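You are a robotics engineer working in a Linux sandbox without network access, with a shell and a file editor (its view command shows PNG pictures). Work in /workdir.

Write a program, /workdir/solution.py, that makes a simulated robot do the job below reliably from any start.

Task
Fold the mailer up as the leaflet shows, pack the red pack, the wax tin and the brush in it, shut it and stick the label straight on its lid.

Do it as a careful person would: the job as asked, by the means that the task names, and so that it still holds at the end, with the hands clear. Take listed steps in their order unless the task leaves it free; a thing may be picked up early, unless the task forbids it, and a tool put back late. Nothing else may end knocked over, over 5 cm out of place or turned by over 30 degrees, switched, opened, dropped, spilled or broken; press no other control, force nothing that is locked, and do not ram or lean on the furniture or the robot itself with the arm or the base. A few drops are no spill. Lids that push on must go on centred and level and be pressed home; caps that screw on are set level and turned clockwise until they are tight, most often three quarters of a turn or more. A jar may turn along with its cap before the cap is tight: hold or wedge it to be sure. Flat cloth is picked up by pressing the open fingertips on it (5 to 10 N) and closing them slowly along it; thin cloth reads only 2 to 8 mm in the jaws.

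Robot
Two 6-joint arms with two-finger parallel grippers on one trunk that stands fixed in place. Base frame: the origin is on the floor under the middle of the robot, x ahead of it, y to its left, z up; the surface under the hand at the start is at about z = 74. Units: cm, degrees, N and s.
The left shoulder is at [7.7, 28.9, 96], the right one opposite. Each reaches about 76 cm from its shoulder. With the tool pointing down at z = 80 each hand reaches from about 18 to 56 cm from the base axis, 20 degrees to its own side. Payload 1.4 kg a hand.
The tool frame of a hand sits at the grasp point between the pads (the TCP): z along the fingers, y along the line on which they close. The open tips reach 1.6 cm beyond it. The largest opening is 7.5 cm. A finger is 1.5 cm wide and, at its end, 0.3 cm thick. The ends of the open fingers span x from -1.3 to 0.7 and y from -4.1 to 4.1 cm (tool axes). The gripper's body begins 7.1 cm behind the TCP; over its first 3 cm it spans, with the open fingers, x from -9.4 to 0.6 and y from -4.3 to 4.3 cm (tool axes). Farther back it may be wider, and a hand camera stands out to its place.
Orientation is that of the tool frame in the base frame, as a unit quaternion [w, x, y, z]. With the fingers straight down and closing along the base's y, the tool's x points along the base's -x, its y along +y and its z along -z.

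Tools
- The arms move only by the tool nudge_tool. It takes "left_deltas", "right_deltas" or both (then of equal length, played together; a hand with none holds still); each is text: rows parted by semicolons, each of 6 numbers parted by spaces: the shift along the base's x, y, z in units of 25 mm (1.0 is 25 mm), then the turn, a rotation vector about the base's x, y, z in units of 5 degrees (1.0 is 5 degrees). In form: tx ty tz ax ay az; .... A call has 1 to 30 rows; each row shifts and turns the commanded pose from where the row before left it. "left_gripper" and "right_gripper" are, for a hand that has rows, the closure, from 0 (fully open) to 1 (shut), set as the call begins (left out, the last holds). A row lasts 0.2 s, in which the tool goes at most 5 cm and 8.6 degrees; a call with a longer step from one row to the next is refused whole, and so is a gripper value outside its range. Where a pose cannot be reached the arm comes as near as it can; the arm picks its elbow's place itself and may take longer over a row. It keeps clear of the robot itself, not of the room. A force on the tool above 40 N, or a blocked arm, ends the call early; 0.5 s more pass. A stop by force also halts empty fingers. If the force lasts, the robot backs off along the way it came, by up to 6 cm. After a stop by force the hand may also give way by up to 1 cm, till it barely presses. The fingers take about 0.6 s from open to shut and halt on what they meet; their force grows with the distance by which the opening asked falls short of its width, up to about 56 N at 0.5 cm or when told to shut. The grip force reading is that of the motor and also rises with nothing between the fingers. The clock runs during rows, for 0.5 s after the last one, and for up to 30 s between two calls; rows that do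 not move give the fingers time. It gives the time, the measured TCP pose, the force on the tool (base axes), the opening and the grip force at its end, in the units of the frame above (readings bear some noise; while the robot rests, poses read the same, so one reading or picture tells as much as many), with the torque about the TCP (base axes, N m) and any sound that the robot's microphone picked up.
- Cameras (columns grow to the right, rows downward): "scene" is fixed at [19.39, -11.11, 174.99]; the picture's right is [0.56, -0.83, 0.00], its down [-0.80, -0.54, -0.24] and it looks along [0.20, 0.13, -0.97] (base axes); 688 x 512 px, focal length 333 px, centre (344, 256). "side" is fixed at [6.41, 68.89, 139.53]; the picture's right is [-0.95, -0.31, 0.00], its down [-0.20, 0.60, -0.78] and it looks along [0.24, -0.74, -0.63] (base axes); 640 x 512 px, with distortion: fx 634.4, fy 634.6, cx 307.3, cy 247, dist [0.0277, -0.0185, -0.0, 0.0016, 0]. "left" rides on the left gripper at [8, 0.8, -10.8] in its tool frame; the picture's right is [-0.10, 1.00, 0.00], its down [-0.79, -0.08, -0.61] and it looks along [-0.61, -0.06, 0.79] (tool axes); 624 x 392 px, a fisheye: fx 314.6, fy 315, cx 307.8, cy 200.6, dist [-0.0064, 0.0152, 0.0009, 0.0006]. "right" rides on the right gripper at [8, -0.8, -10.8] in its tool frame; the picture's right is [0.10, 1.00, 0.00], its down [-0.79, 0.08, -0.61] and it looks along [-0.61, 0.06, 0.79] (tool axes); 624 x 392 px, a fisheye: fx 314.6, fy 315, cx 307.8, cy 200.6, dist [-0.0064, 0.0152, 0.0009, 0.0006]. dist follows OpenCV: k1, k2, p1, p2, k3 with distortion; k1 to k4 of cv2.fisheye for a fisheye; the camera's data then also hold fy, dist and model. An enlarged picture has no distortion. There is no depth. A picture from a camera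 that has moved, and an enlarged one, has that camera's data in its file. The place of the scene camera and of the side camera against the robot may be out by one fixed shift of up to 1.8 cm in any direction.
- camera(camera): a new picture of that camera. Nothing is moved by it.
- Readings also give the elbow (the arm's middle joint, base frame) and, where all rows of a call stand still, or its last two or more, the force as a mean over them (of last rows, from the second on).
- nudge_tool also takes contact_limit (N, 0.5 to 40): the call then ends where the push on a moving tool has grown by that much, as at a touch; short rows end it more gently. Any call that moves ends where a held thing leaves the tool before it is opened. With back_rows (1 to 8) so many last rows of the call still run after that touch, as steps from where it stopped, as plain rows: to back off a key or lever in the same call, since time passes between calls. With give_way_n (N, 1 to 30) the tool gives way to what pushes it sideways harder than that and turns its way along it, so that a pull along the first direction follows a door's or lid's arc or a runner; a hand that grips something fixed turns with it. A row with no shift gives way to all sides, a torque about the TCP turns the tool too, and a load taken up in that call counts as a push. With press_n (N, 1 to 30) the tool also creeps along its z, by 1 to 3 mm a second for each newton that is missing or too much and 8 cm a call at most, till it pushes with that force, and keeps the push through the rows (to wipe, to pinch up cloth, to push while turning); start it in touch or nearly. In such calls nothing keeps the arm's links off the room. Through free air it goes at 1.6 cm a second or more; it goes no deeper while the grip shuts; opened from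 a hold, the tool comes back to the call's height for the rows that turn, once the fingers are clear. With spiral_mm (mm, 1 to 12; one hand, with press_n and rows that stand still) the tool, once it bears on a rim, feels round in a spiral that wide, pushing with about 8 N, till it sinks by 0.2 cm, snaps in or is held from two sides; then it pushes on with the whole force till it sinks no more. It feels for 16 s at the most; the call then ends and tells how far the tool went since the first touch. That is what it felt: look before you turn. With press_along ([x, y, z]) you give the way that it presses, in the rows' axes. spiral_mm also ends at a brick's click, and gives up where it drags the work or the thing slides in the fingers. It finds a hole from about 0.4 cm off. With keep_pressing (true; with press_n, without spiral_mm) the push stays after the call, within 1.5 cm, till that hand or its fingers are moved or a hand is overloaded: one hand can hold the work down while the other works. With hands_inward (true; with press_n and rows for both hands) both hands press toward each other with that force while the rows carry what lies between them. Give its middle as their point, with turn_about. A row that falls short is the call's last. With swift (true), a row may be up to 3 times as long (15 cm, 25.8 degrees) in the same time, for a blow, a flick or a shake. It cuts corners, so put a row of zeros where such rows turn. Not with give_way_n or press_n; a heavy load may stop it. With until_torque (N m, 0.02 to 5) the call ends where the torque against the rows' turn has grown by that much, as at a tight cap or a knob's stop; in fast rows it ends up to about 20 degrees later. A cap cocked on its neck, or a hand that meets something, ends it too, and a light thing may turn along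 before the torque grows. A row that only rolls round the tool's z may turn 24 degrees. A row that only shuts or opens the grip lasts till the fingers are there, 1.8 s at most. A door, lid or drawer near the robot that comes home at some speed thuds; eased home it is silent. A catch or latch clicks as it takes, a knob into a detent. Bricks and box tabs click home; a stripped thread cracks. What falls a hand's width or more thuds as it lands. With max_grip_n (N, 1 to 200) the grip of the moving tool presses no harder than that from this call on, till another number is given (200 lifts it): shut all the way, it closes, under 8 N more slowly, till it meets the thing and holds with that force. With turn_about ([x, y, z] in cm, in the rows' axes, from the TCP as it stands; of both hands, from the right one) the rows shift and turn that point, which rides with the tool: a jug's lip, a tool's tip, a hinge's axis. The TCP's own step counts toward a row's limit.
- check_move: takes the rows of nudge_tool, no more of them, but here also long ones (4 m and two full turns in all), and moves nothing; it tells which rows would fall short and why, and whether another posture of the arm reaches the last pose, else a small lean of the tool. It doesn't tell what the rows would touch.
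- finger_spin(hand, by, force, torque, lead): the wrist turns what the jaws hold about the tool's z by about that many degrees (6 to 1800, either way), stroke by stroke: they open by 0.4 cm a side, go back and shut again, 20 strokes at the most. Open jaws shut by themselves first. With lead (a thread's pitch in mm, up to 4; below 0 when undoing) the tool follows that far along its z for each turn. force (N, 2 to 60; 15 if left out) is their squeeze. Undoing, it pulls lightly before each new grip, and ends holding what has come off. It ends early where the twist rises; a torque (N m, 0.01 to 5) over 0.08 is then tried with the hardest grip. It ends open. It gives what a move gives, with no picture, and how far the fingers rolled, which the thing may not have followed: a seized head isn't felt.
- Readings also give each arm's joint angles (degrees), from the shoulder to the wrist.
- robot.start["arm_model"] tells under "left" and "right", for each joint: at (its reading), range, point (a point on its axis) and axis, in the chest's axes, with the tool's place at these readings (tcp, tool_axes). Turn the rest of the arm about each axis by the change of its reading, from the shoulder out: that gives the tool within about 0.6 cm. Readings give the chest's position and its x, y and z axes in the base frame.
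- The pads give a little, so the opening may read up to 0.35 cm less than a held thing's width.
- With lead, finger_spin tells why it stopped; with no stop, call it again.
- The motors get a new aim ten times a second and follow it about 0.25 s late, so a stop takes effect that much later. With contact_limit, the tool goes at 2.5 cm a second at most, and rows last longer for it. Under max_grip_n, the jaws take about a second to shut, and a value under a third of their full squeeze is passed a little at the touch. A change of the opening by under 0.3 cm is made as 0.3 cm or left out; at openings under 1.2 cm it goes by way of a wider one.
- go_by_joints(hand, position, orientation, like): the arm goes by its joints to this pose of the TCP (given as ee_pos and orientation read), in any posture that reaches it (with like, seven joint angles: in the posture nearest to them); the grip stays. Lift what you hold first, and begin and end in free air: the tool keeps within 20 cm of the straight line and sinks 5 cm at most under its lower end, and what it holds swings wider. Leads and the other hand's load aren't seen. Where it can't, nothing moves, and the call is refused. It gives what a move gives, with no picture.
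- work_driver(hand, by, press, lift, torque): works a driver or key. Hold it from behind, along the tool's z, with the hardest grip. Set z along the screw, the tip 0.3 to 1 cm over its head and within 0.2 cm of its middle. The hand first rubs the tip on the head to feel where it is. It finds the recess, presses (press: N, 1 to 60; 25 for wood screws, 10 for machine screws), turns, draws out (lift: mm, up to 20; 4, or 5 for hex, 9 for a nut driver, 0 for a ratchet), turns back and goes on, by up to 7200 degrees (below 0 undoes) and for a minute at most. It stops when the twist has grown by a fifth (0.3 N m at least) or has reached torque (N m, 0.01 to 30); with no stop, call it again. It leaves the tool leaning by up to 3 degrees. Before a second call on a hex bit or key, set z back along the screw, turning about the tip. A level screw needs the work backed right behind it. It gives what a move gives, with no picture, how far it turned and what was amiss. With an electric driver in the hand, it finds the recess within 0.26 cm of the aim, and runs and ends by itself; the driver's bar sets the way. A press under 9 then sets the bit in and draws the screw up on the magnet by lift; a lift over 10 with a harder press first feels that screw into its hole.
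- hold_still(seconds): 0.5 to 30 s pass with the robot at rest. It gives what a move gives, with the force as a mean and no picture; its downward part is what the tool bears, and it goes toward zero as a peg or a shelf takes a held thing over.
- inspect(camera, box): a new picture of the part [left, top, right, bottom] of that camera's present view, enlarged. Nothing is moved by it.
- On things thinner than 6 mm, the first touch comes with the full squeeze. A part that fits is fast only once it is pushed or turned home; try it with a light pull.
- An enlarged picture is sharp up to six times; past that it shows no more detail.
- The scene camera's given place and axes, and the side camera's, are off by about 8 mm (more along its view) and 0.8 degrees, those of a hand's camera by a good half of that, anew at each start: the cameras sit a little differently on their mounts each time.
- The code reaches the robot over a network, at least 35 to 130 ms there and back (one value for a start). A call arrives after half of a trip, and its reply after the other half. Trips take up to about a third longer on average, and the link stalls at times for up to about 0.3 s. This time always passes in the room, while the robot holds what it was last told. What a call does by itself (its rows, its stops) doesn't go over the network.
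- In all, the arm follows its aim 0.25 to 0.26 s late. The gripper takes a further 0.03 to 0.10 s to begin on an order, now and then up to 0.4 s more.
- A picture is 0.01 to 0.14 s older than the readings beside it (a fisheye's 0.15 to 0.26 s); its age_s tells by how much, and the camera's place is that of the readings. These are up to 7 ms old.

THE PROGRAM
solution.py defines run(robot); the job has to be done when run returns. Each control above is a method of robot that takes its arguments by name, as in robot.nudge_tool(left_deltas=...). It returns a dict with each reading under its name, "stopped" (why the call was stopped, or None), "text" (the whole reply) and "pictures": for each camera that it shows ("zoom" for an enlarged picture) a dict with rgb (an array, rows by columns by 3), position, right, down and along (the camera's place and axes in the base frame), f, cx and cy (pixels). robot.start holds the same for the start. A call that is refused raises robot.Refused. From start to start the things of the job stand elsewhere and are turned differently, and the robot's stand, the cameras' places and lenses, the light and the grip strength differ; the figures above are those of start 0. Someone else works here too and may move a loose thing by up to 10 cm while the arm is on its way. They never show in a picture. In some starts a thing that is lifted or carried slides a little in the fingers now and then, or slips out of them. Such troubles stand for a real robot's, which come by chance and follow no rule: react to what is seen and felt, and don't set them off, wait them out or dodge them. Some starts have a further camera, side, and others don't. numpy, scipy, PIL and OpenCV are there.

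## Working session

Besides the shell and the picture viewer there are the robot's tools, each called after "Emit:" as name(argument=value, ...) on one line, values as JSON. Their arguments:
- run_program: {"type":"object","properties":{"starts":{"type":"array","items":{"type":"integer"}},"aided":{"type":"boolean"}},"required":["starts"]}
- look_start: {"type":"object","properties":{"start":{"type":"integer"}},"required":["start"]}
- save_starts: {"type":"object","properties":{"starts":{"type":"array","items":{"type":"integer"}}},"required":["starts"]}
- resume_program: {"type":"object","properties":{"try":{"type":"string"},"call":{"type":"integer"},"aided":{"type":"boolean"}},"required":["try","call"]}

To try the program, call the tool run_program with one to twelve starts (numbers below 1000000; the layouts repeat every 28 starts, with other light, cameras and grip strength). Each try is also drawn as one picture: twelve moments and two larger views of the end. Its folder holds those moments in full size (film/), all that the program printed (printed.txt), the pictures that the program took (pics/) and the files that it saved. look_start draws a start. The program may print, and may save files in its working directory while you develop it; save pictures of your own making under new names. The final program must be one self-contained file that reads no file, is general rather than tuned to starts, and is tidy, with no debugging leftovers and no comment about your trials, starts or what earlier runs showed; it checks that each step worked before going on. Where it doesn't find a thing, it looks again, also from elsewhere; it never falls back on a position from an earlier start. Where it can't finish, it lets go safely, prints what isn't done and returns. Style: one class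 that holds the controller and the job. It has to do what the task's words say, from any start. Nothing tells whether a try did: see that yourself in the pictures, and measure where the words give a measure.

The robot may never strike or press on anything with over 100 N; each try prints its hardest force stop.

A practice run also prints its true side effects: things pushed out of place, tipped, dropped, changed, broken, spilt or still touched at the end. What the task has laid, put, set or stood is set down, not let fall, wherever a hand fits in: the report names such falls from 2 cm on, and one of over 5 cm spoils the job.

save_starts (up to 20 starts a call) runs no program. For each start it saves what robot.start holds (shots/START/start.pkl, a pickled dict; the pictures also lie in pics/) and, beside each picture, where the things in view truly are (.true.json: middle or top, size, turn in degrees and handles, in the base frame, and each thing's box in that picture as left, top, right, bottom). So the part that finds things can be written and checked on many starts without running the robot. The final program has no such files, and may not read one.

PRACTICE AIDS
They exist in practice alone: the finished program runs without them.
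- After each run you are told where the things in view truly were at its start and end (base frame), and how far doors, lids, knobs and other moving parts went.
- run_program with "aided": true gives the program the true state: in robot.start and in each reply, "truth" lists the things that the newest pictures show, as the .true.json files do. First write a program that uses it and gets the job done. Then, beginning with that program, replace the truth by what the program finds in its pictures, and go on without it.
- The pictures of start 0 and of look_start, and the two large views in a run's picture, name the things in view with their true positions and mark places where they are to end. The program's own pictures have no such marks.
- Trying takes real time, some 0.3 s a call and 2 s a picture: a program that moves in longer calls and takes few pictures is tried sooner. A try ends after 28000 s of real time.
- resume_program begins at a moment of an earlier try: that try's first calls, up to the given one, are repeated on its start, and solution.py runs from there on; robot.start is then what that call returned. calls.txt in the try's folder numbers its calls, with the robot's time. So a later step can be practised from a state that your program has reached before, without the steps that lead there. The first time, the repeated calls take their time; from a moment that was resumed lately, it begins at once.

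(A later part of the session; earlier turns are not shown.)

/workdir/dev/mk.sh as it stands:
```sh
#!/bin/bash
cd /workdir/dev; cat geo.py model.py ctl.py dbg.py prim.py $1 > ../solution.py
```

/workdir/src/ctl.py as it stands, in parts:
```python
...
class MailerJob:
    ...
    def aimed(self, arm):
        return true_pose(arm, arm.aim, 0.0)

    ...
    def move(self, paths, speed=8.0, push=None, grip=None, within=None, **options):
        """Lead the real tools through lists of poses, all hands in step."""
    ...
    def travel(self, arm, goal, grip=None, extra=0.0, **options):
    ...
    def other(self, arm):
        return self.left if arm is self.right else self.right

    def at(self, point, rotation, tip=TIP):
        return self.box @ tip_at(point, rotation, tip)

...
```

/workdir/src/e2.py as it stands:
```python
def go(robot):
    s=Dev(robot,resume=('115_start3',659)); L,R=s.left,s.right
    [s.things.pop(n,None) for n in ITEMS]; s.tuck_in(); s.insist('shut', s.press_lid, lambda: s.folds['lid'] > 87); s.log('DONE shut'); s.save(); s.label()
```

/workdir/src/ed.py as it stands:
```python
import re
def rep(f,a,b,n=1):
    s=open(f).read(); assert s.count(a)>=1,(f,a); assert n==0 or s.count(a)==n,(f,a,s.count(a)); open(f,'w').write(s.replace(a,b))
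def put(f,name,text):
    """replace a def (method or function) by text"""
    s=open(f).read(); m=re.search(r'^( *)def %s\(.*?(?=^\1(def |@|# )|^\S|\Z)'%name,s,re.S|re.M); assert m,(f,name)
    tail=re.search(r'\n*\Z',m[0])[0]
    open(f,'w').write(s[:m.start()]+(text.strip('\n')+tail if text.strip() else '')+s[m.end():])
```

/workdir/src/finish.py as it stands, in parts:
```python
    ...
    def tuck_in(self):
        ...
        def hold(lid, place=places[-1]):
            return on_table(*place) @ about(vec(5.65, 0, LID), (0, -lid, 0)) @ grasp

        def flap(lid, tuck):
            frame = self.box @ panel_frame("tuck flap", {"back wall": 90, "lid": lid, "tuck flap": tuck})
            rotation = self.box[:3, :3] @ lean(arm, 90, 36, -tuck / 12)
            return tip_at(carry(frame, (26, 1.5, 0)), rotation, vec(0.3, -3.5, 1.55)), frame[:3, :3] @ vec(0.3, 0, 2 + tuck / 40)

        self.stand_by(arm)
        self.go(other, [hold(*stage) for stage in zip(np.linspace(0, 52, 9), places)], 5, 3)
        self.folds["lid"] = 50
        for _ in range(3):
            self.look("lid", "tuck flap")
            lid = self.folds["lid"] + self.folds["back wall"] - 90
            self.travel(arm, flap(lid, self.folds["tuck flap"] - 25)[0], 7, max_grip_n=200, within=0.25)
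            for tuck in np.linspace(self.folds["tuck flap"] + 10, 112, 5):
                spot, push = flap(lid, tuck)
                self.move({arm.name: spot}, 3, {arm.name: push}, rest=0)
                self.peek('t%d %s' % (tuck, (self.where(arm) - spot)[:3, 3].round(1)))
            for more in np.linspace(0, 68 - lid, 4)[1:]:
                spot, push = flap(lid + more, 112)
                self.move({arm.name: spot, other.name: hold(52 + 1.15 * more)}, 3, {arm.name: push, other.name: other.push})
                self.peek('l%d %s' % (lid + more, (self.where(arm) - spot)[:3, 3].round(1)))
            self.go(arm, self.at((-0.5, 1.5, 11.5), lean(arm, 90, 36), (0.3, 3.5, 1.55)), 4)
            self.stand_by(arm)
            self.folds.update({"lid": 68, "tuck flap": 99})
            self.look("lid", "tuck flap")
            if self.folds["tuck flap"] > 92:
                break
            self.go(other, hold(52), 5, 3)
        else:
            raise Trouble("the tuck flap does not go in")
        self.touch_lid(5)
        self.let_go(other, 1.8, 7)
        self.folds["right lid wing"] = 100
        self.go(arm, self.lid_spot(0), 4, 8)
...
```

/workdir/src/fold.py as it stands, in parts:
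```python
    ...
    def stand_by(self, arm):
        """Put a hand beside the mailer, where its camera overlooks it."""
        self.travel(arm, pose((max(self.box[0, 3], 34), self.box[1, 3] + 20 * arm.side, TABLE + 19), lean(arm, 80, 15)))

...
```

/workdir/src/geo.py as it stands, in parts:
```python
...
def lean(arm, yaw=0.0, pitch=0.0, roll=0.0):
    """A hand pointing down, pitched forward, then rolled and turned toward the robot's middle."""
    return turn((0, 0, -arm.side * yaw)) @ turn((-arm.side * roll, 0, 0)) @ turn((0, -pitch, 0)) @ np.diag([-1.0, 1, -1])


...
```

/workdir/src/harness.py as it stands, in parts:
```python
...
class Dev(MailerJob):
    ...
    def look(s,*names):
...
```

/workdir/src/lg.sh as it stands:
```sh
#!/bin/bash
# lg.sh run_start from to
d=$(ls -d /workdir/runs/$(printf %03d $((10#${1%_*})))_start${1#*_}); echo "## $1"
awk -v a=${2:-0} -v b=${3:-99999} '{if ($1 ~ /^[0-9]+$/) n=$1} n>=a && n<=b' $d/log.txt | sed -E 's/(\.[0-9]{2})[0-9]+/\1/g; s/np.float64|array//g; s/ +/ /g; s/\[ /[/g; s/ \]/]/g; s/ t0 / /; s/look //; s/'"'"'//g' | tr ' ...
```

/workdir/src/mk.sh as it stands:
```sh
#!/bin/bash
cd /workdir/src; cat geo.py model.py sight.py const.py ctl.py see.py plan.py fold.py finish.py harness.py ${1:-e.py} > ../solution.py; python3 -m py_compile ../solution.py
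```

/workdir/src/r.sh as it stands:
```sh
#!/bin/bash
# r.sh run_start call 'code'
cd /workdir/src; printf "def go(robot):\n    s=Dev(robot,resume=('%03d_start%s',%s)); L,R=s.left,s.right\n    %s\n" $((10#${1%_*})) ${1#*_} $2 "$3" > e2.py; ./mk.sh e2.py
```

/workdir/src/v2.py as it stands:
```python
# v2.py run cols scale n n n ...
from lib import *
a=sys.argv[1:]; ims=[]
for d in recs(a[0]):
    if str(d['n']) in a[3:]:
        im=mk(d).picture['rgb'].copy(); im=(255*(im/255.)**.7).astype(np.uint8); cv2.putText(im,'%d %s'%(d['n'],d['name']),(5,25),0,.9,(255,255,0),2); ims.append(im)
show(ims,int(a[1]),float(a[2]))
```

View /workdir/runs/118_start3/film.png

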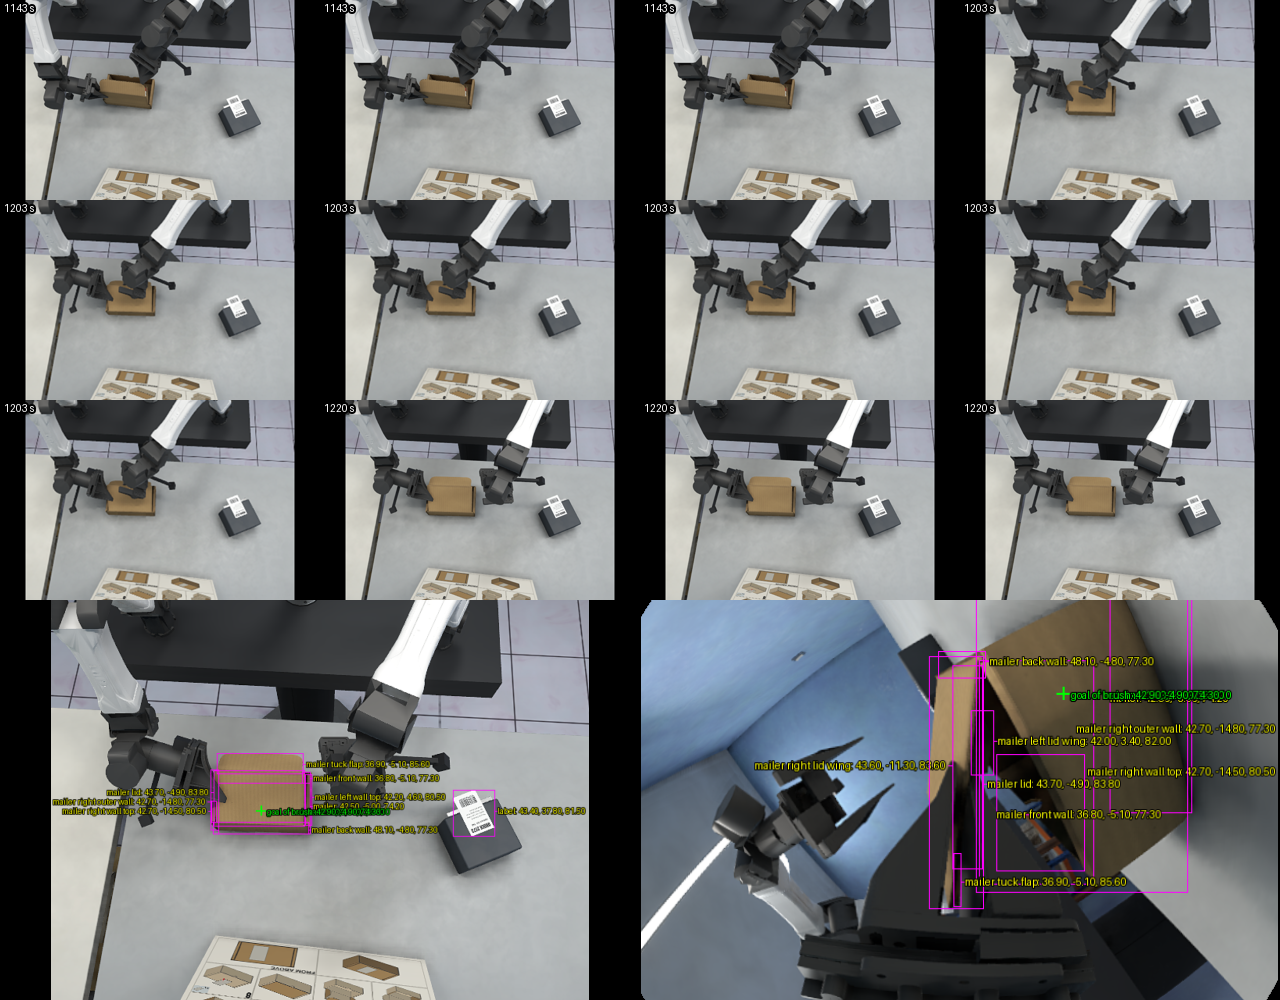

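```bash
cd /workdir/src; python3 v2.py 118_start3 3 0.75 694 728 762; cat sight.py; cat lib.py
```

```text
GRID = np.stack(np.meshgrid(np.arange(12, 78, 0.5), np.arange(-52, 66, 0.5), TABLE, indexing="ij"), -1)[:, :, 0]


def sample(image, pixels):
    return ndimage.map_coordinates(image, [pixels[..., 1], pixels[..., 0]], order=1, mode="constant")


def fill(image, pixels, value=1):
    cv2.fillPoly(image, [np.round(np.clip(pixels, -5000, 5000) * 16).astype(np.int32)], value, shift=4)
    return image


def make_view(picture, camera, hidden=()):
    """A picture with its colours measured against the table's, and `card`: 1 on cardboard, -1 off it, 0 where unsure."""
    rgb = cv2.GaussianBlur(picture["rgb"].astype(np.float32), (0, 0), 0.8) + 8
    some = rgb[::4, ::4].reshape(-1, 3)
    plain = some[np.ptp(np.log(some), axis=1) < 0.24]
    plain = plain[plain[:, 1] > max(70, 0.5 * np.percentile(some[:, 0], 95))]
    red, green, blue = np.moveaxis(rgb / (np.median(plain, 0) if len(plain) > 100 else np.percentile(some[:, 0], 95)), 2, 0)
    card = np.clip(np.log(red / blue) / 0.23 - 1, -1, 1)
    sure = (np.abs(np.log(red * blue / green ** 2) + 0.1) < 0.35) & (red > np.where(card > 0, 0.2, 0.55))
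    view = SimpleNamespace(picture=picture, camera=camera, red=red, green=green, blue=blue, maps={},
                           card=(card * sure).astype(np.float32), seen=np.ones(card.shape, np.float32))
    if picture.get("model") == "fisheye":
        view.seen = cv2.circle(0 * view.seen, (int(picture["cx"]), int(picture["cy"])), int(picture["f"]), 1, -1)
    for points in hidden:
        view.seen[solid_mask(view, points) > 0] = 0
    view.card *= np.maximum(view.seen, (card > 0) & (red > 0.45))
    return view


@lru_cache(None)
def panel_rim(name):
    """Points around a panel of the flat blank, each followed by one just outside, one farther along and one above."""
    outline = PANELS[name].outline
    if cv2.contourArea(outline.astype(np.float32), True) < 0:
        outline = outline[::-1]
    rim = []
    for a, b in zip(outline, np.roll(outline, -1, 0)):
        along = np.r_[unit(b - a), 0]
        for point in np.linspace(a, b, int(np.linalg.norm(b - a) / 0.6) + 1, endpoint=False):
            rim.append(np.r_[point, CARD / 2] + CARD / 2 * np.array([0 * UP, np.cross(along, UP), along, UP]))
    return np.array(rim)


def mailer_rims(folds):
    return np.vstack([carry(panel_frame(name, folds), panel_rim(name)) for name in PANELS])


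def mailer_mask(view, pixels):
    mask = np.zeros(view.card.shape, np.uint8)
    for outline in np.split(pixels, np.cumsum([len(panel_rim(name)) for name in PANELS])[:-1]):
        fill(mask, outline)
    return mask


def covered(evidence, mask):
    return cv2.mean(evidence, mask)[0] * cv2.countNonZero(mask)


def pixel_size(view, point):
    return np.linalg.norm(point - view.camera[:3, 3]) / view.picture["f"]


def mailer_score(views, frame, rims):
    """Square centimetres of cardboard, less those of other things, that the mailer would cover in the views."""
    points = carry(frame, rims[:, 0])
    return sum(covered(view.card, mailer_mask(view, project(view.picture, view.camera, points))) * pixel_size(view, frame[:3, 3]) ** 2
               for view in views)


def find_edges(view, camera, rims, reach):
    """For the rim points on the silhouette, how many pixels farther out the cardboard really ends."""
    pixels = project(view.picture, camera, rims)
    out, along, above = np.moveaxis(pixels[:, 1:] - pixels[:, :1], 1, 0)
    normals = unit(along[:, ::-1] * (1, -1))
    normals *= np.sign((normals * out).sum(1))[:, None]
    facing = np.sign(((rims[:, 3] - rims[:, 0]) * (camera[:3, 3] - rims[:, 0])).sum(1))
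    pixels = pixels[:, 0] + above * facing[:, None]
    mask = mailer_mask(view, pixels).astype(np.float32)
    chosen = np.flatnonzero((sample(1 - mask, pixels[:, None] + normals[:, None] * vec(3, 6)[:, None]).min(1) > 0.9)
                            & (sample(mask, pixels - 4 * normals) > 0.9))
    offsets = np.arange(-reach - 4, reach + 4.1, 0.5)
    profiles = sample(view.card, pixels[chosen, None] + normals[chosen, None] * offsets[:, None])
    windows = np.lib.stride_tricks.sliding_window_view(profiles, 17, axis=1)
    strength = np.minimum(windows[..., :4].mean(2), -windows[..., -4:].mean(2)) + 0.25 * (windows[..., 6] - windows[..., 10])
    best = (strength - 0.1 * np.abs(offsets[8:-8]) / reach).argmax(1)
    found = strength.max(1) > 0.6
    windows = windows[np.arange(len(best)), best][found]
    high, low = windows[:, :3].mean(1), windows[:, -3:].mean(1)
    misses = offsets[best[found]] - 0.25 + 0.5 * (windows.sum(1) - 17 * low) / np.maximum(high - low, 0.5)
    telling = (np.abs(profiles[:, [0, -1]]).min(1) > 0.5) | found
    return chosen[found], normals[chosen[found]], misses, telling.sum()


def fit_outline(views, model, spread, reaches=(1.2, 0.8, 0.5, 0.3, 0.25)):
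    """Fit the terms of `model(view, terms)`, which gives a camera pose and rim points, to the cardboard's edges."""
    terms, prior = np.zeros(len(spread)), np.diag(np.asarray(spread, float) ** -2)
    for reach in reaches:
        slopes, misses, telling = [], [], 0
        for view in views:
            camera, rims = model(view, terms)
            size = pixel_size(view, rims[:60, 0].mean(0))
            chosen, normals, miss, count = find_edges(view, camera, rims, max(2, round(reach / size)))
            models = [model(view, terms + step) for step in np.vstack([0 * terms, 0.01 * np.eye(len(terms))])]
            across = np.array([(project(view.picture, camera, rims[chosen, 0]) * normals).sum(1) for camera, rims in models])
            slopes.append((across[1:] - across[0]).T / 0.01 * size)
            misses.append(miss * size)
            telling += count
        slopes, misses, step = np.vstack(slopes), np.concatenate(misses), 0 * terms
        for _ in range(5):
            weighted = slopes.T / (1 + ((misses - slopes @ step) / (reach / 3)) ** 2) / 0.15 ** 2
            step = np.linalg.solve(weighted @ slopes + prior, weighted @ misses - prior @ terms)
        terms = terms + step
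    return SimpleNamespace(terms=terms, weight=weighted @ slopes, count=len(misses), share=len(misses) / max(telling, 1))


def place_camera(view, rims, doubt):
    """Where a camera must be to see the mailer as it does, with its aim in doubt by some degrees."""
    points, outside = rims[::4, 0], rims[::4, 0] + 8 * (rims[::4, 1] - rims[::4, 0])
    free = sample(mailer_mask(view, project(view.picture, view.camera, rims[:, 0])), project(view.picture, view.camera, outside)) == 0
    pairs = np.array([points + 0.6 * (points - outside), points - 0.6 * (points - outside)])[:, free]
    soft = cv2.GaussianBlur(view.card, (0, 0), 3)
    steps = np.linspace(-doubt, doubt, 2 * int(min(doubt + 2, 6)) + 1)
    cameras = [view.camera @ pose(rotation=turn(angles)) for angles in block(steps, steps, steps[::2])]
    start = max(cameras, key=lambda camera: vec(1, -1) @ sample(soft, project(view.picture, camera, pairs)).sum(1))
    fit = fit_outline([view], lambda view, terms: (shifted(start, terms), rims), np.repeat([1.2, doubt / 2], 3), (1.5, 1.2, 0.8, 0.5, 0.3, 0.25))
    fit.camera = shifted(start, fit.terms)
    return fit


def search_mailer(views, places, folds):
    """The place near one of those given at which the mailer's shape best covers the cardboard in the views."""
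    rims = mailer_rims(folds)

    def score(place):
        return mailer_score(views, on_table(*place), rims)

    return max((climb(score, start, (2, 2, 8)) for start in sorted(places, key=score)[-4:]), key=lambda found: found[1])[0]


def fit_mailer(views, places, folds, loose):
    """The mailer's place and folds in the views; the `loose` folds may be at any angle, the others are nearly known."""
    folds, place = dict(folds), places[0]
    for starts in (places, None):
        place = search_mailer(views, [place] if starts is None else starts, folds)
        for name in loose:
            angles = np.r_[folds[name], 0, folds["back wall"]] if name == "base" else np.r_[folds[name], np.arange(-12, 125, 6)]
            folds[name] = max(angles, key=lambda angle: mailer_score(views, on_table(*place), mailer_rims({**folds, name: angle}))
                              - 0.01 * abs(angle - angles[0]))

    def state(terms):
        return on_table(*place + terms[:3]), {name: folds[name] + change for name, change in zip(PANELS, terms[3:])}

    @lru_cache(None)
    def rims(*terms):
        box, angles = state(terms)
        return carry(box, mailer_rims(angles))

    def model(view, terms):
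        errors = terms[3 + len(PANELS):].reshape(-1, 6)[[other is view for other in views]][0]
        return shifted(view.camera, errors), rims(*terms[:3 + len(PANELS)])

    spread = [2, 2, 8] + [12 if name in loose else 0.7 for name in PANELS] + [0.1, 0.1, 0.1, 0.25, 0.25, 0.25] * len(views)
    fit = fit_outline(views, model, spread)
    fit.box, fit.folds = state(fit.terms)
    return fit


def find_fingertips(pictures, mount):
    """Pixels of the two open fingertips, which stay put in all pictures of a hand's camera."""
    brightness = np.percentile([picture["rgb"][..., 0] for picture in pictures], 70, axis=0)
    tips = []
    for left, top in project(pictures[0], mount, FINGER_ENDS).astype(int) - 20:
        patch = cv2.resize(brightness[top:top + 40, left:left + 40], None, fx=4, fy=4)
        dark = np.argwhere(patch <= (patch[0].mean() + np.percentile(patch, 3)) / 2)
        tips.append((dark[dark[:, 0] < dark[0, 0] + 8].mean(0)[::-1] + 0.5) / 4 - 0.5 + (left, top))
    return np.array(tips)


def climb(score, start, steps, rounds=4):
    """Pattern search for the terms with the highest score."""
    terms, steps = np.array(start, float), np.diag(steps).astype(float)
    best = score(terms)
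    while rounds:
        trials = terms + np.vstack([steps, -steps])
        scores = [score(trial) for trial in trials]
        if max(scores) > best:
            terms, best = trials[np.argmax(scores)], max(scores)
        else:
            steps, rounds = steps / 2, rounds - 1
    return terms, best


def evidence(view, name):
    """For each pixel, from -1 to 1, how much it looks like the named thing; 0 where it is hidden."""
    if name not in view.maps:
        redness, warmth = np.log(view.red / view.green), np.log(view.red / view.blue)
        dark = np.minimum((0.5 - np.maximum(view.red, view.green)) / 0.08, (redness + 0.3) / 0.1)
        likeness = {
            "red pack": lambda: np.minimum((redness - 0.55) / 0.2, (redness - 0.7 * warmth) / 0.1),
            "wax tin": lambda: np.minimum((-redness - 0.28) / 0.12, (warmth - redness) / 0.06),
            "brush": lambda: np.minimum(np.maximum(dark, (redness - 0.3) / 0.05), (0.2 + 0.6 * warmth - redness) / 0.1),
            "label feeder": lambda: np.where(view.green > 1.15, 0, dark + 0.6),
            "label": lambda: np.minimum((view.blue - 0.8) / 0.2, (0.3 - warmth) / 0.2),
            "leaflet": lambda: (warmth - 0.07) / 0.05 * (view.red > 0.5),
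            "table": lambda: np.minimum((0.15 - np.abs(warmth) - np.abs(redness)) / 0.05, (view.green - 0.55) / 0.1),
        }[name]()
        likeness = np.clip(likeness, -1, 1).astype(np.float32)
        if name == "red pack":
            lettering = int(4 / pixel_size(view, np.r_[view.camera[:2, 3], TABLE])) | 1
            likeness = cv2.morphologyEx(likeness, cv2.MORPH_CLOSE, cv2.getStructuringElement(cv2.MORPH_ELLIPSE, (lettering, lettering)))
        view.maps[name] = likeness * view.seen
    return view.maps[name]


def top_view(views, name, height):
    """The share of the views in which each place of GRID, at this height, looks like the named thing."""
    found, seen = 0, 0.3
    for view in views:
        points = GRID + UP * height
        pixels = project(view.picture, view.camera, points)
        rays = view.camera[:3, 3] - points
        weight = sample(view.seen, pixels) * unit(rays)[..., 2] ** 2 * (rays @ view.camera[:3, 2] < 0)
        found, seen = found + weight * (sample(evidence(view, name), pixels) + 1) / 2, seen + weight
    return found / seen


def solid_mask(view, points):
    mask = np.zeros(view.card.shape, np.uint8)
    points = points[unit(points - view.camera[:3, 3]) @ view.camera[:3, 2] > 0.25]
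    if len(points) < 3:
        return mask
    return fill(mask, cv2.convexHull(project(view.picture, view.camera, points).astype(np.float32))[:, 0])


def fit_solid(views, name, places, floor=0.0):
    """The best of the places for a loose thing, refined, and how much more it looks like the thing there than around."""
    body, label = solid_points(name) + UP * floor, carry(LABEL_SEAT, LABEL)

    def total(place, points, kind=None):
        return sum(covered(evidence(view, kind) if kind else view.seen, solid_mask(view, carry(on_table(*place), points))) for view in views)

    def score(place):
        return total(place, body, name) + (3 * total(place, label, "label") if name == "label feeder" else 0)

    place, best = climb(score, max(places, key=score), (1, 1, 10), 5)
    wider = body * (1.6, 1.6, 1)
    around = (total(place, wider, name) - total(place, body, name)) / (total(place, wider) - total(place, body) + 1)
    return on_table(*place), ((best - 100) / (total(place, body) + 100) - around) / 2


def find_thing(views, name, allowed, floor=0.0):
    """Where a loose thing stands among the allowed places of GRID, or None."""
    size = SOLIDS[name].max(0)
    found = top_view(views, name, size[2] - 0.3 + floor)
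    radius = np.linalg.norm(block(*[np.arange(-9, 9.1, 0.5)] * 2, 0), axis=1).reshape(37, 37)
    inside, ring = radius < size[1], np.abs(radius - 1.2 * size[0] - 1.2) < 0.5
    score = cv2.filter2D(found, -1, inside / inside.sum() - 1.5 * ring / ring.sum()) * allowed
    peaks = np.argwhere((score == ndimage.maximum_filter(score, 13)) & (score > 0.1))
    fits = [fit_solid(views, name, block(*GRID[i, j, :2], np.arange(-90, 90, 20)), floor)
            for i, j in sorted(peaks, key=lambda peak: score[tuple(peak)])[-3:]]
    frame, share = max(fits, key=lambda fit: fit[1], default=(None, 0))
    return frame if share > 0.25 else None


def find_leaflet(views, box):
    """Where the leaflet stands behind the blank."""
    for view in views:
        evidence(view, "leaflet")[mailer_mask(view, project(view.picture, view.camera, carry(box, mailer_rims({})[:, 0]))) > 0] = -1
    return fit_solid(views, "leaflet", block(box[0, 3] + np.arange(28, 50, 5), np.arange(-24, 25, 8), (-20, 0, 20)))[0]


def find_label(views, frame):
    """How far the label on the lid is shifted and turned from the given frame, or None."""
    def score(place):
        points = carry(frame @ pose((*place[:2], 0), turn((0, 0, place[2]))), LABEL)
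        return -np.mean([covered(view.card, solid_mask(view, points)) * pixel_size(view, frame[:3, 3]) ** 2 for view in views])

    place, best = climb(score, np.zeros(3), (0.6, 0.6, 6), 5)
    return place if best > 4 and np.abs(place[:2]).max() < 3.5 else None


def robot_cover(arm, tool, own):
    """Clouds of points whose hulls cover what an arm hides, from its own camera or from another."""
    fingers = [part.points for part in hand_parts(arm.side, round(arm.width, 1))[:6]]
    clouds = [carry(tool, (points[:, None] + block((0, 0.4), (-0.25, 0.4), (0, 0.3)) * vec(1, np.sign(points[:, 1].mean()), 1)).reshape(-1, 3))
              for points in fingers]
    clouds.append(carry(tool, block((-9.4, -4, 0.6), np.linspace(-7.5, 7.5, 5), (-9, -5))))
    if not own:
        spikes = unit(block(*[(-1, 0, 1)] * 3))
        clouds += [ball[:3] + spikes * (ball[3] + 1) for ball in np.vstack([arm_balls(arm, arm.angles), hand_balls(tool)[8:]])]
    return clouds + [block((4, 16.7), arm.side * (y + vec(0, 2.5, 5)), (79.2, 86.2)) for y in range(0, 42, 4)]
import pickle,sys,time,glob
for f in('geo','model','sight','const'): exec(open(f'/workdir/src/{f}.py').read())
sys.path.append('/workdir/dev'); from u import mont
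np.set_printoptions(precision=2,suppress=True,linewidth=200)
def rundir(r): 
    a=str(r).split('_'); return sorted(glob.glob('/workdir/runs/%s_start%s'%('*' if a[0]=='l' else '%03d'%int(a[0]),a[1] if a[1:] else '*')))[-1]
def recs(r):
    f=open(rundir(r)+'/views.pkl','rb'); o=[]
    while f.peek(1): o.append(pickle.load(f))
    return o
def mk(d):
    p=dict(d['picture']); p['rgb']=cv2.imdecode(p['rgb'],1)[...,::-1].copy(); v=make_view(p,d['camera'])
    v.seen*=np.unpackbits(d['seen'])[:v.card.size].reshape(v.card.shape); v.card*=np.maximum(v.seen,(v.card>0)&(v.red>.45)); v.d=d; return v
def draw(v,box=None,folds=None,ev=False):
    d=v.d; im=v.picture['rgb'].copy() if ev is False else np.repeat((np.clip(v.card if ev is True else ev,-1,1)*127+128).astype(np.uint8)[...,None],3,2)
    box=d['box'] if box is None else box
    if box is not None:
        for q in project(v.picture,v.camera,carry(box,mailer_rims(d['folds'] if folds is None else folds)[:,0])): cv2.circle(im,tuple(np.clip(q,-9,999).round().astype(int)),1,(255,0,255))
    cv2.putText(im,'%d %s'%(d['n'],d['name']),(5,25),0,.9,(255,255,0),2); return im
def show(ims,n=3,k=.7): mont(ims,'/workdir/tmp/a.png',n,k)Traceback (most recent call last):
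  File "/workdir/src/v2.py", line 4, in <module>
    for d in recs(a[0]):
             ~~~~^^^^^^
  File "/workdir/src/lib.py", line 8, in recs
    f=open(rundir(r)+'/views.pkl','rb'); o=[]
           ~~~~~~^^^
  File "/workdir/src/lib.py", line 6, in rundir
    a=str(r).split('_'); return sorted(glob.glob('/workdir/runs/%s_start%s'%('*' if a[0]=='l' else '%03d'%int(a[0]),a[1] if a[1:] else '*')))[-1]
                                ~~~~~~~~~~~~~~~~~~~~~~~~~~~~~~~~~~~~~~~~~~~~~~~~~~~~~~~~~~~~~~~~~~~~~~~~~~~~~~~~~~~~~~~~~~~~~~~~~~~~~~~~~~~~~^^^^
IndexError: list index out of range
```

View /workdir/tmp/a.png

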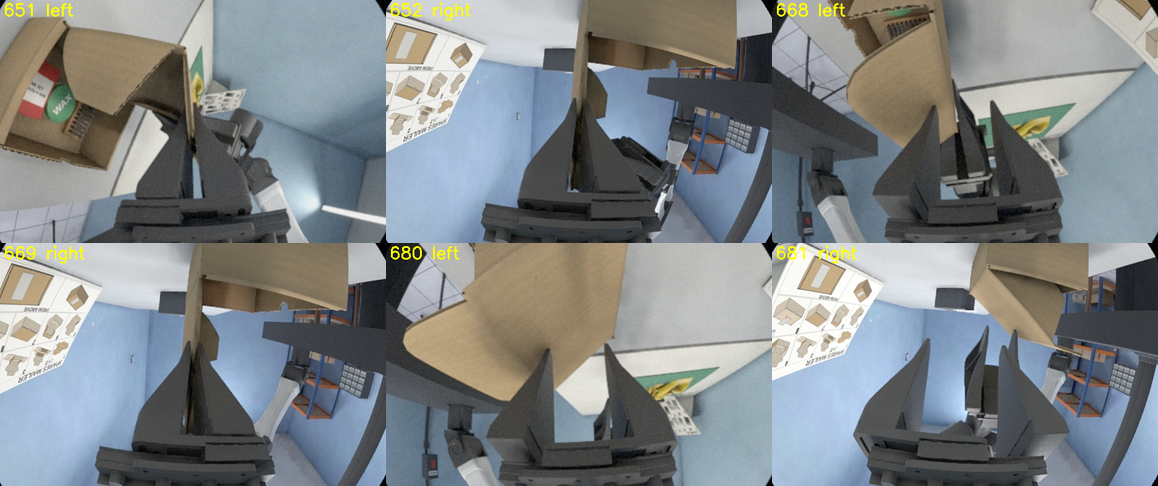

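```bash
cd /workdir/src; python3 v2.py 118_3 3 0.7 692 693 694 726 727 728
```

```text
(no output)
```

View /workdir/tmp/a.png

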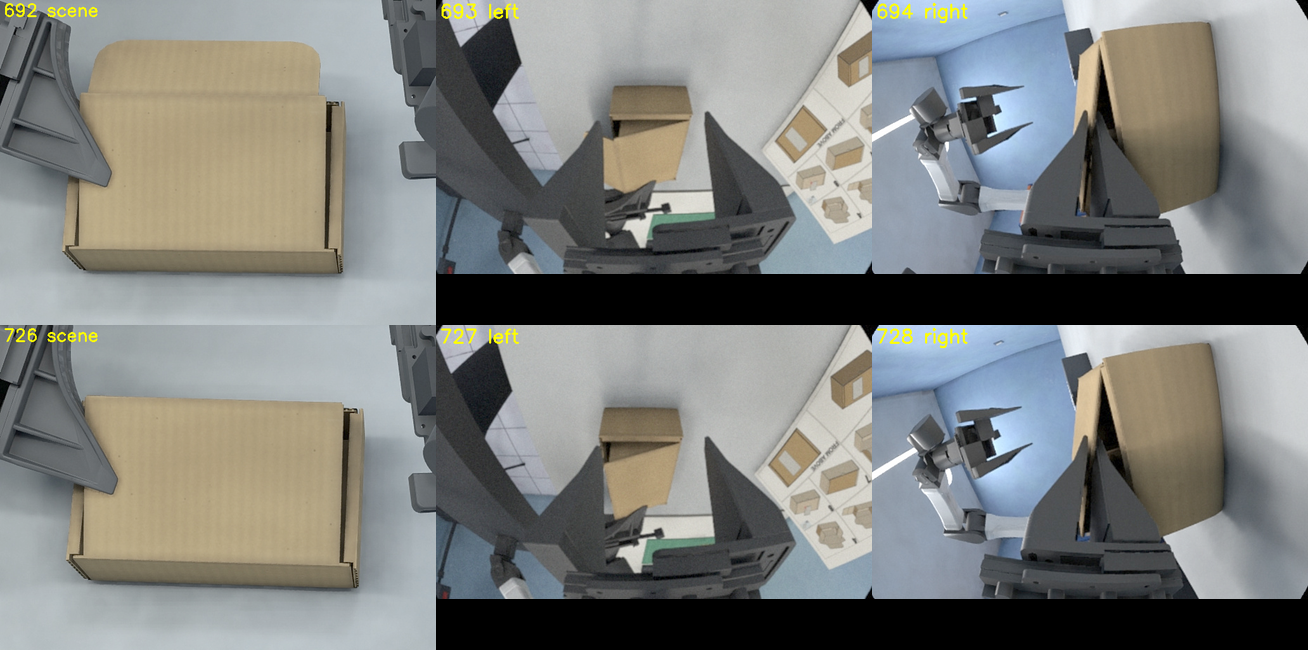

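```bash
cd /workdir/src; cat > p_.py <<'EOF'
from ed import *
rep('finish.py', """                self.move({arm.name: spot}, 3, {arm.name: push}, rest=0)
""", """                self.move({arm.name: spot, other.name: hold(52)}, 3, {arm.name: push, other.name: -push * (1, 1, 0.5)}, rest=0)
""")
rep('finish.py', """{arm.name: push, other.name: other.push})""", """{arm.name: push, other.name: -push * (1, 1, 0.5)})""")
rep('finish.py', """            self.go(arm, self.at((-0.5, 1.5, 11.5), lean(arm, 90, 36), (0.3, 3.5, 1.55)), 4)
            self.stand_by(arm)
""", """            self.move({arm.name: self.at((-0.5, 1.5, 11.5), lean(arm, 90, 36), (0.3, 3.5, 1.55)), other.name: self.aimed(other)}, 4)
            self.travel(arm, self.at((-5, 16, 15), lean(arm, 90, 30)))
""")
rep('finish.py', """self.folds["tuck flap"] > 92""", """self.folds["tuck flap"] > 80""")
rep('finish.py', """        for _ in range(3):
            self.look("lid", "tuck flap")""", """        for _ in range(5):
            self.look("lid", "tuck flap")""")
EOF
python3 p_.py; ./r.sh 115_3 659 "[s.things.pop(n,None) for n in ITEMS]; s.tuck_in(); s.insist('shut', s.press_lid, lambda: s.folds['lid'] > 87); s.log('DONE shut'); s.save(); s.label()"
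```

```text
(no output)
```

Emit:
resume_program(try="115_start3", call=659, aided=true)

```text
start 3: the program ran to its end; ended at 1312 s after 155 calls; force stops 0; side effects: none; picture: runs/119_start3/film.png
truly, at the start (base frame, cm): mailer middle [42.1, 8.6, 74.2], turned -94.0 degrees; red pack middle [34.1, -25.9, 74.8], turned -70.0 degrees; mailer inside top [42.5, 8.6, 74.3], turned -94.0 degrees; wax tin middle [60.7, -16.7, 74.8], turned -27.0 degrees; brush middle [45.8, -23.2, 74.9], turned 109.0 degrees; label middle [43.4, 37.8, 81.5], turned -65.0 degrees; mailer front wall middle [33.3, 9.3, 74.2], turned to 0.0 degrees (shut 90.0, open 0.0); mailer left front ear middle [34.3, 21.2, 74.2], turned to -0.0 degrees (shut 90.0, open 0.0); mailer right inner wall middle [40.6, -11.2, 74.2], turned to 0.0 degrees (shut 90.0, open 0.0); mailer right front ear middle [32.5, -2.7, 74.2], turned to -0.0 degrees (shut 90.0, open 0.0); mailer right wall top middle [40.8, -7.8, 74.2], turned to 0.0 degrees (shut 90.0, open 0.0); mailer right outer wall middle [41.1, -4.3, 74.2], turned to -0.0 degrees (shut 90.0, open 0.0); mailer left outer wall middle [43.1, 21.6, 74.2], turned to -0.0 degrees (shut 90.0, open 0.0); mailer left wall top middle [43.3, 25.1, 74.2], turned to 0.0 degrees (shut 90.0, open 0.0); mailer left inner wall middle [43.6, 28.5, 74.2], turned to 0.0 degrees (shut 90.0, open 0.0); mailer right back ear middle [49.8, -4.0, 74.1], turned to 0.0 degrees (shut 90.0, open 0.0)
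truly, at the end (base frame, cm): mailer middle [40.9, -5.1, 74.1], turned -93.0 degrees; red pack middle [40.5, 0.0, 75.1], turned -88.0 degrees; mailer inside top [41.3, -5.2, 74.3], turned -93.0 degrees; wax tin middle [40.3, -4.8, 75.1], turned -25.0 degrees; brush middle [40.3, -10.3, 75.2], turned 85.0 degrees; label middle [41.6, -4.9, 80.4], turned -92.0 degrees; mailer left wall top middle [41.4, 4.4, 80.5], turned to 80.3 degrees (shut 90.0, open 0.0); mailer right wall top middle [40.4, -14.7, 80.5], turned to 81.6 degrees (shut 90.0, open 0.0); mailer left outer wall middle [41.4, 4.7, 77.3], turned to 89.6 degrees (shut 90.0, open 0.0); mailer left inner wall middle [41.3, 4.0, 77.5], turned to 99.0 degrees (shut 90.0, open 0.0); mailer right outer wall middle [40.4, -15.0, 77.3], turned to 89.6 degrees (shut 90.0, open 0.0); mailer left lid wing middle [41.4, 3.2, 77.9], turned to 98.0 degrees (shut 90.0, open 0.0); mailer right inner wall middle [40.4, -14.3, 77.5], turned to 97.7 degrees (shut 90.0, open 0.0); mailer left back ear middle [44.4, 4.2, 77.1], turned to 89.5 degrees (shut 90.0, open 0.0); mailer right lid wing middle [40.6, -13.3, 78.0], turned to 103.2 degrees (shut 90.0, open 0.0); mailer lid middle [40.9, -5.2, 80.2], turned to 91.2 degrees (shut 90.0, open 0.0)
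truly, parts that move: mailer front wall turns from 90 (shut) to 0 (open) degrees: 0 at the start, 0 to 89.5 on the way, 89.2 at the end; mailer left front ear turns from 90 (shut) to 0 (open) degrees: -0 at the start, -0 to 89.5 on the way, 89.5 at the end; mailer right inner wall turns from 90 (shut) to 0 (open) degrees: 0 at the start, 0 to 97.8 on the way, 97.7 at the end; mailer right front ear turns from 90 (shut) to 0 (open) degrees: -0 at the start, -0 to 89.5 on the way, 89.5 at the end; mailer right wall top turns from 90 (shut) to 0 (open) degrees: 0 at the start, 0 to 81.6 on the way, 81.6 at the end; mailer right outer wall turns from 90 (shut) to 0 (open) degrees: -0 at the start, -0 to 89.6 on the way, 89.6 at the end; mailer left outer wall turns from 90 (shut) to 0 (open) degrees: -0 at the start, -0 to 89.6 on the way, 89.6 at the end; mailer left wall top turns from 90 (shut) to 0 (open) degrees: 0 at the start, 0 to 80.3 on the way, 80.3 at the end
FAILED Trouble('the label is not straight on the lid') [('go', 1943), ('label', 1861)]
{'nudge_tool': 239.8, 'inspect': 3.4, 'camera': 39.0, 'tr': 1} 7
```

```bash
cd /workdir/src; ./lg.sh 119_3
```

```text
## 119_3
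664 [41.1 -4.6 5.8] L=49 TF?27/32|668 t36 [0. 0.5 -0.1] 7.0 0.49 [41.2 -4.5 6.8] TF=43|671 t55 [0.1 0.5 0.3] 7.0 0.49 [41.3 -4.6 6.8] TF=54|674 t74 [-0.1 0.4 0.6] 7.03 0.49 [41.3 -4.6 6.8] L=52 TF=68|677 t93 [-0.2 0. 0.7] 7.03 0.49 [41.6 -4.8 5.8] TF=84|680 t112 [-0.2 -0.1 0.7] 7.03 0.49 [41.8 -4.9 5.8] TF=103|683 l56 [0.4 0.1 0.6] 7.03 0.49 [42.1 -5. 4.8] L=58 TF=105|686 l62 [0.5 0. 1.1] 7.03 0.49 [42.3 -5.1 3.8] t2 L=61 TF=102|689 l68 [-0.1 -0.2 1.6] 7.07 0.56 [42.3 -5.1 3.8] t5 FW=83 L=69 TF=89|694 [41.8 -4.7 6.8] t9 BW=85 s0.78 TF?77/90|698 [42.4 -4.5 2.8] BW=90 FW=89 L=52 TF=57|702 t64 [-0.4 0.6 -0.7] 7.03 0.49 [42.4 -4.6 2.8] TF=80|705 t76 [-0.3 0.6 -0.6] 7.03 0.49 [42.4 -4.6 2.8] TF=88|708 t88 [-0.3 0.4 -0.5] 7.03 0.49 [42.4 -4.6 2.8] TF=98|711 t100 [-0.2 0.4 -0.4] 7.03 0.49 [42.4 -4.6 2.8] TF=107|714 t112 [-0.1 0.4 -0.2] 7.03 0.49 [42.5 -4.6 2.8] TF=116|717 l58 [0.2 0.5 -0.2] 7.03 0.49 [42.6 -4.8 1.8] L=56|720 l63 [0.3 0.3 -0.2] 7.03 0.49 [42.7 -4.8 1.8] t1 L=62|723 l68 [0.4 0.3 0.2] 7.07 0.49 [42.7 -4.8 0.8] t1 L=67|728 [42.5 -4.9 1.8] t1 TF=104 L?60/66 TF?96/104 BW?98/91|741 [42.3 -5.1 1.8] L=91 RLW=103 TF=88|741 DONE shut|743 label plan left 1 0 50 40 [42.46 -5.17 2.06]|748 under 3.95 1.78 [42.3 -5.1 1.8] |752 pinched 0.03 1.78 [42.3 -5.1 1.8] |757 peeled 0.03 1.78 [42.3 -5.1 1.8] |764 [42.1 -5.1 1.8] s0.83|765 label [0.75 -0.3 4.5]|768 label [0. 0. 3.]|770 label [-0.26 0. -3.]|784 left it 1.44 0.0 [41.5 -4.8 -3.2] |812 [41.5 -4.8 -3.2] |814 label None| Trouble the label is not straight on the lid go|
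```

```bash
cd /workdir/src; python3 v2.py 119_3 3 0.65 747 756 765 768 770 784 810 813 814
```

```text
(no output)
```

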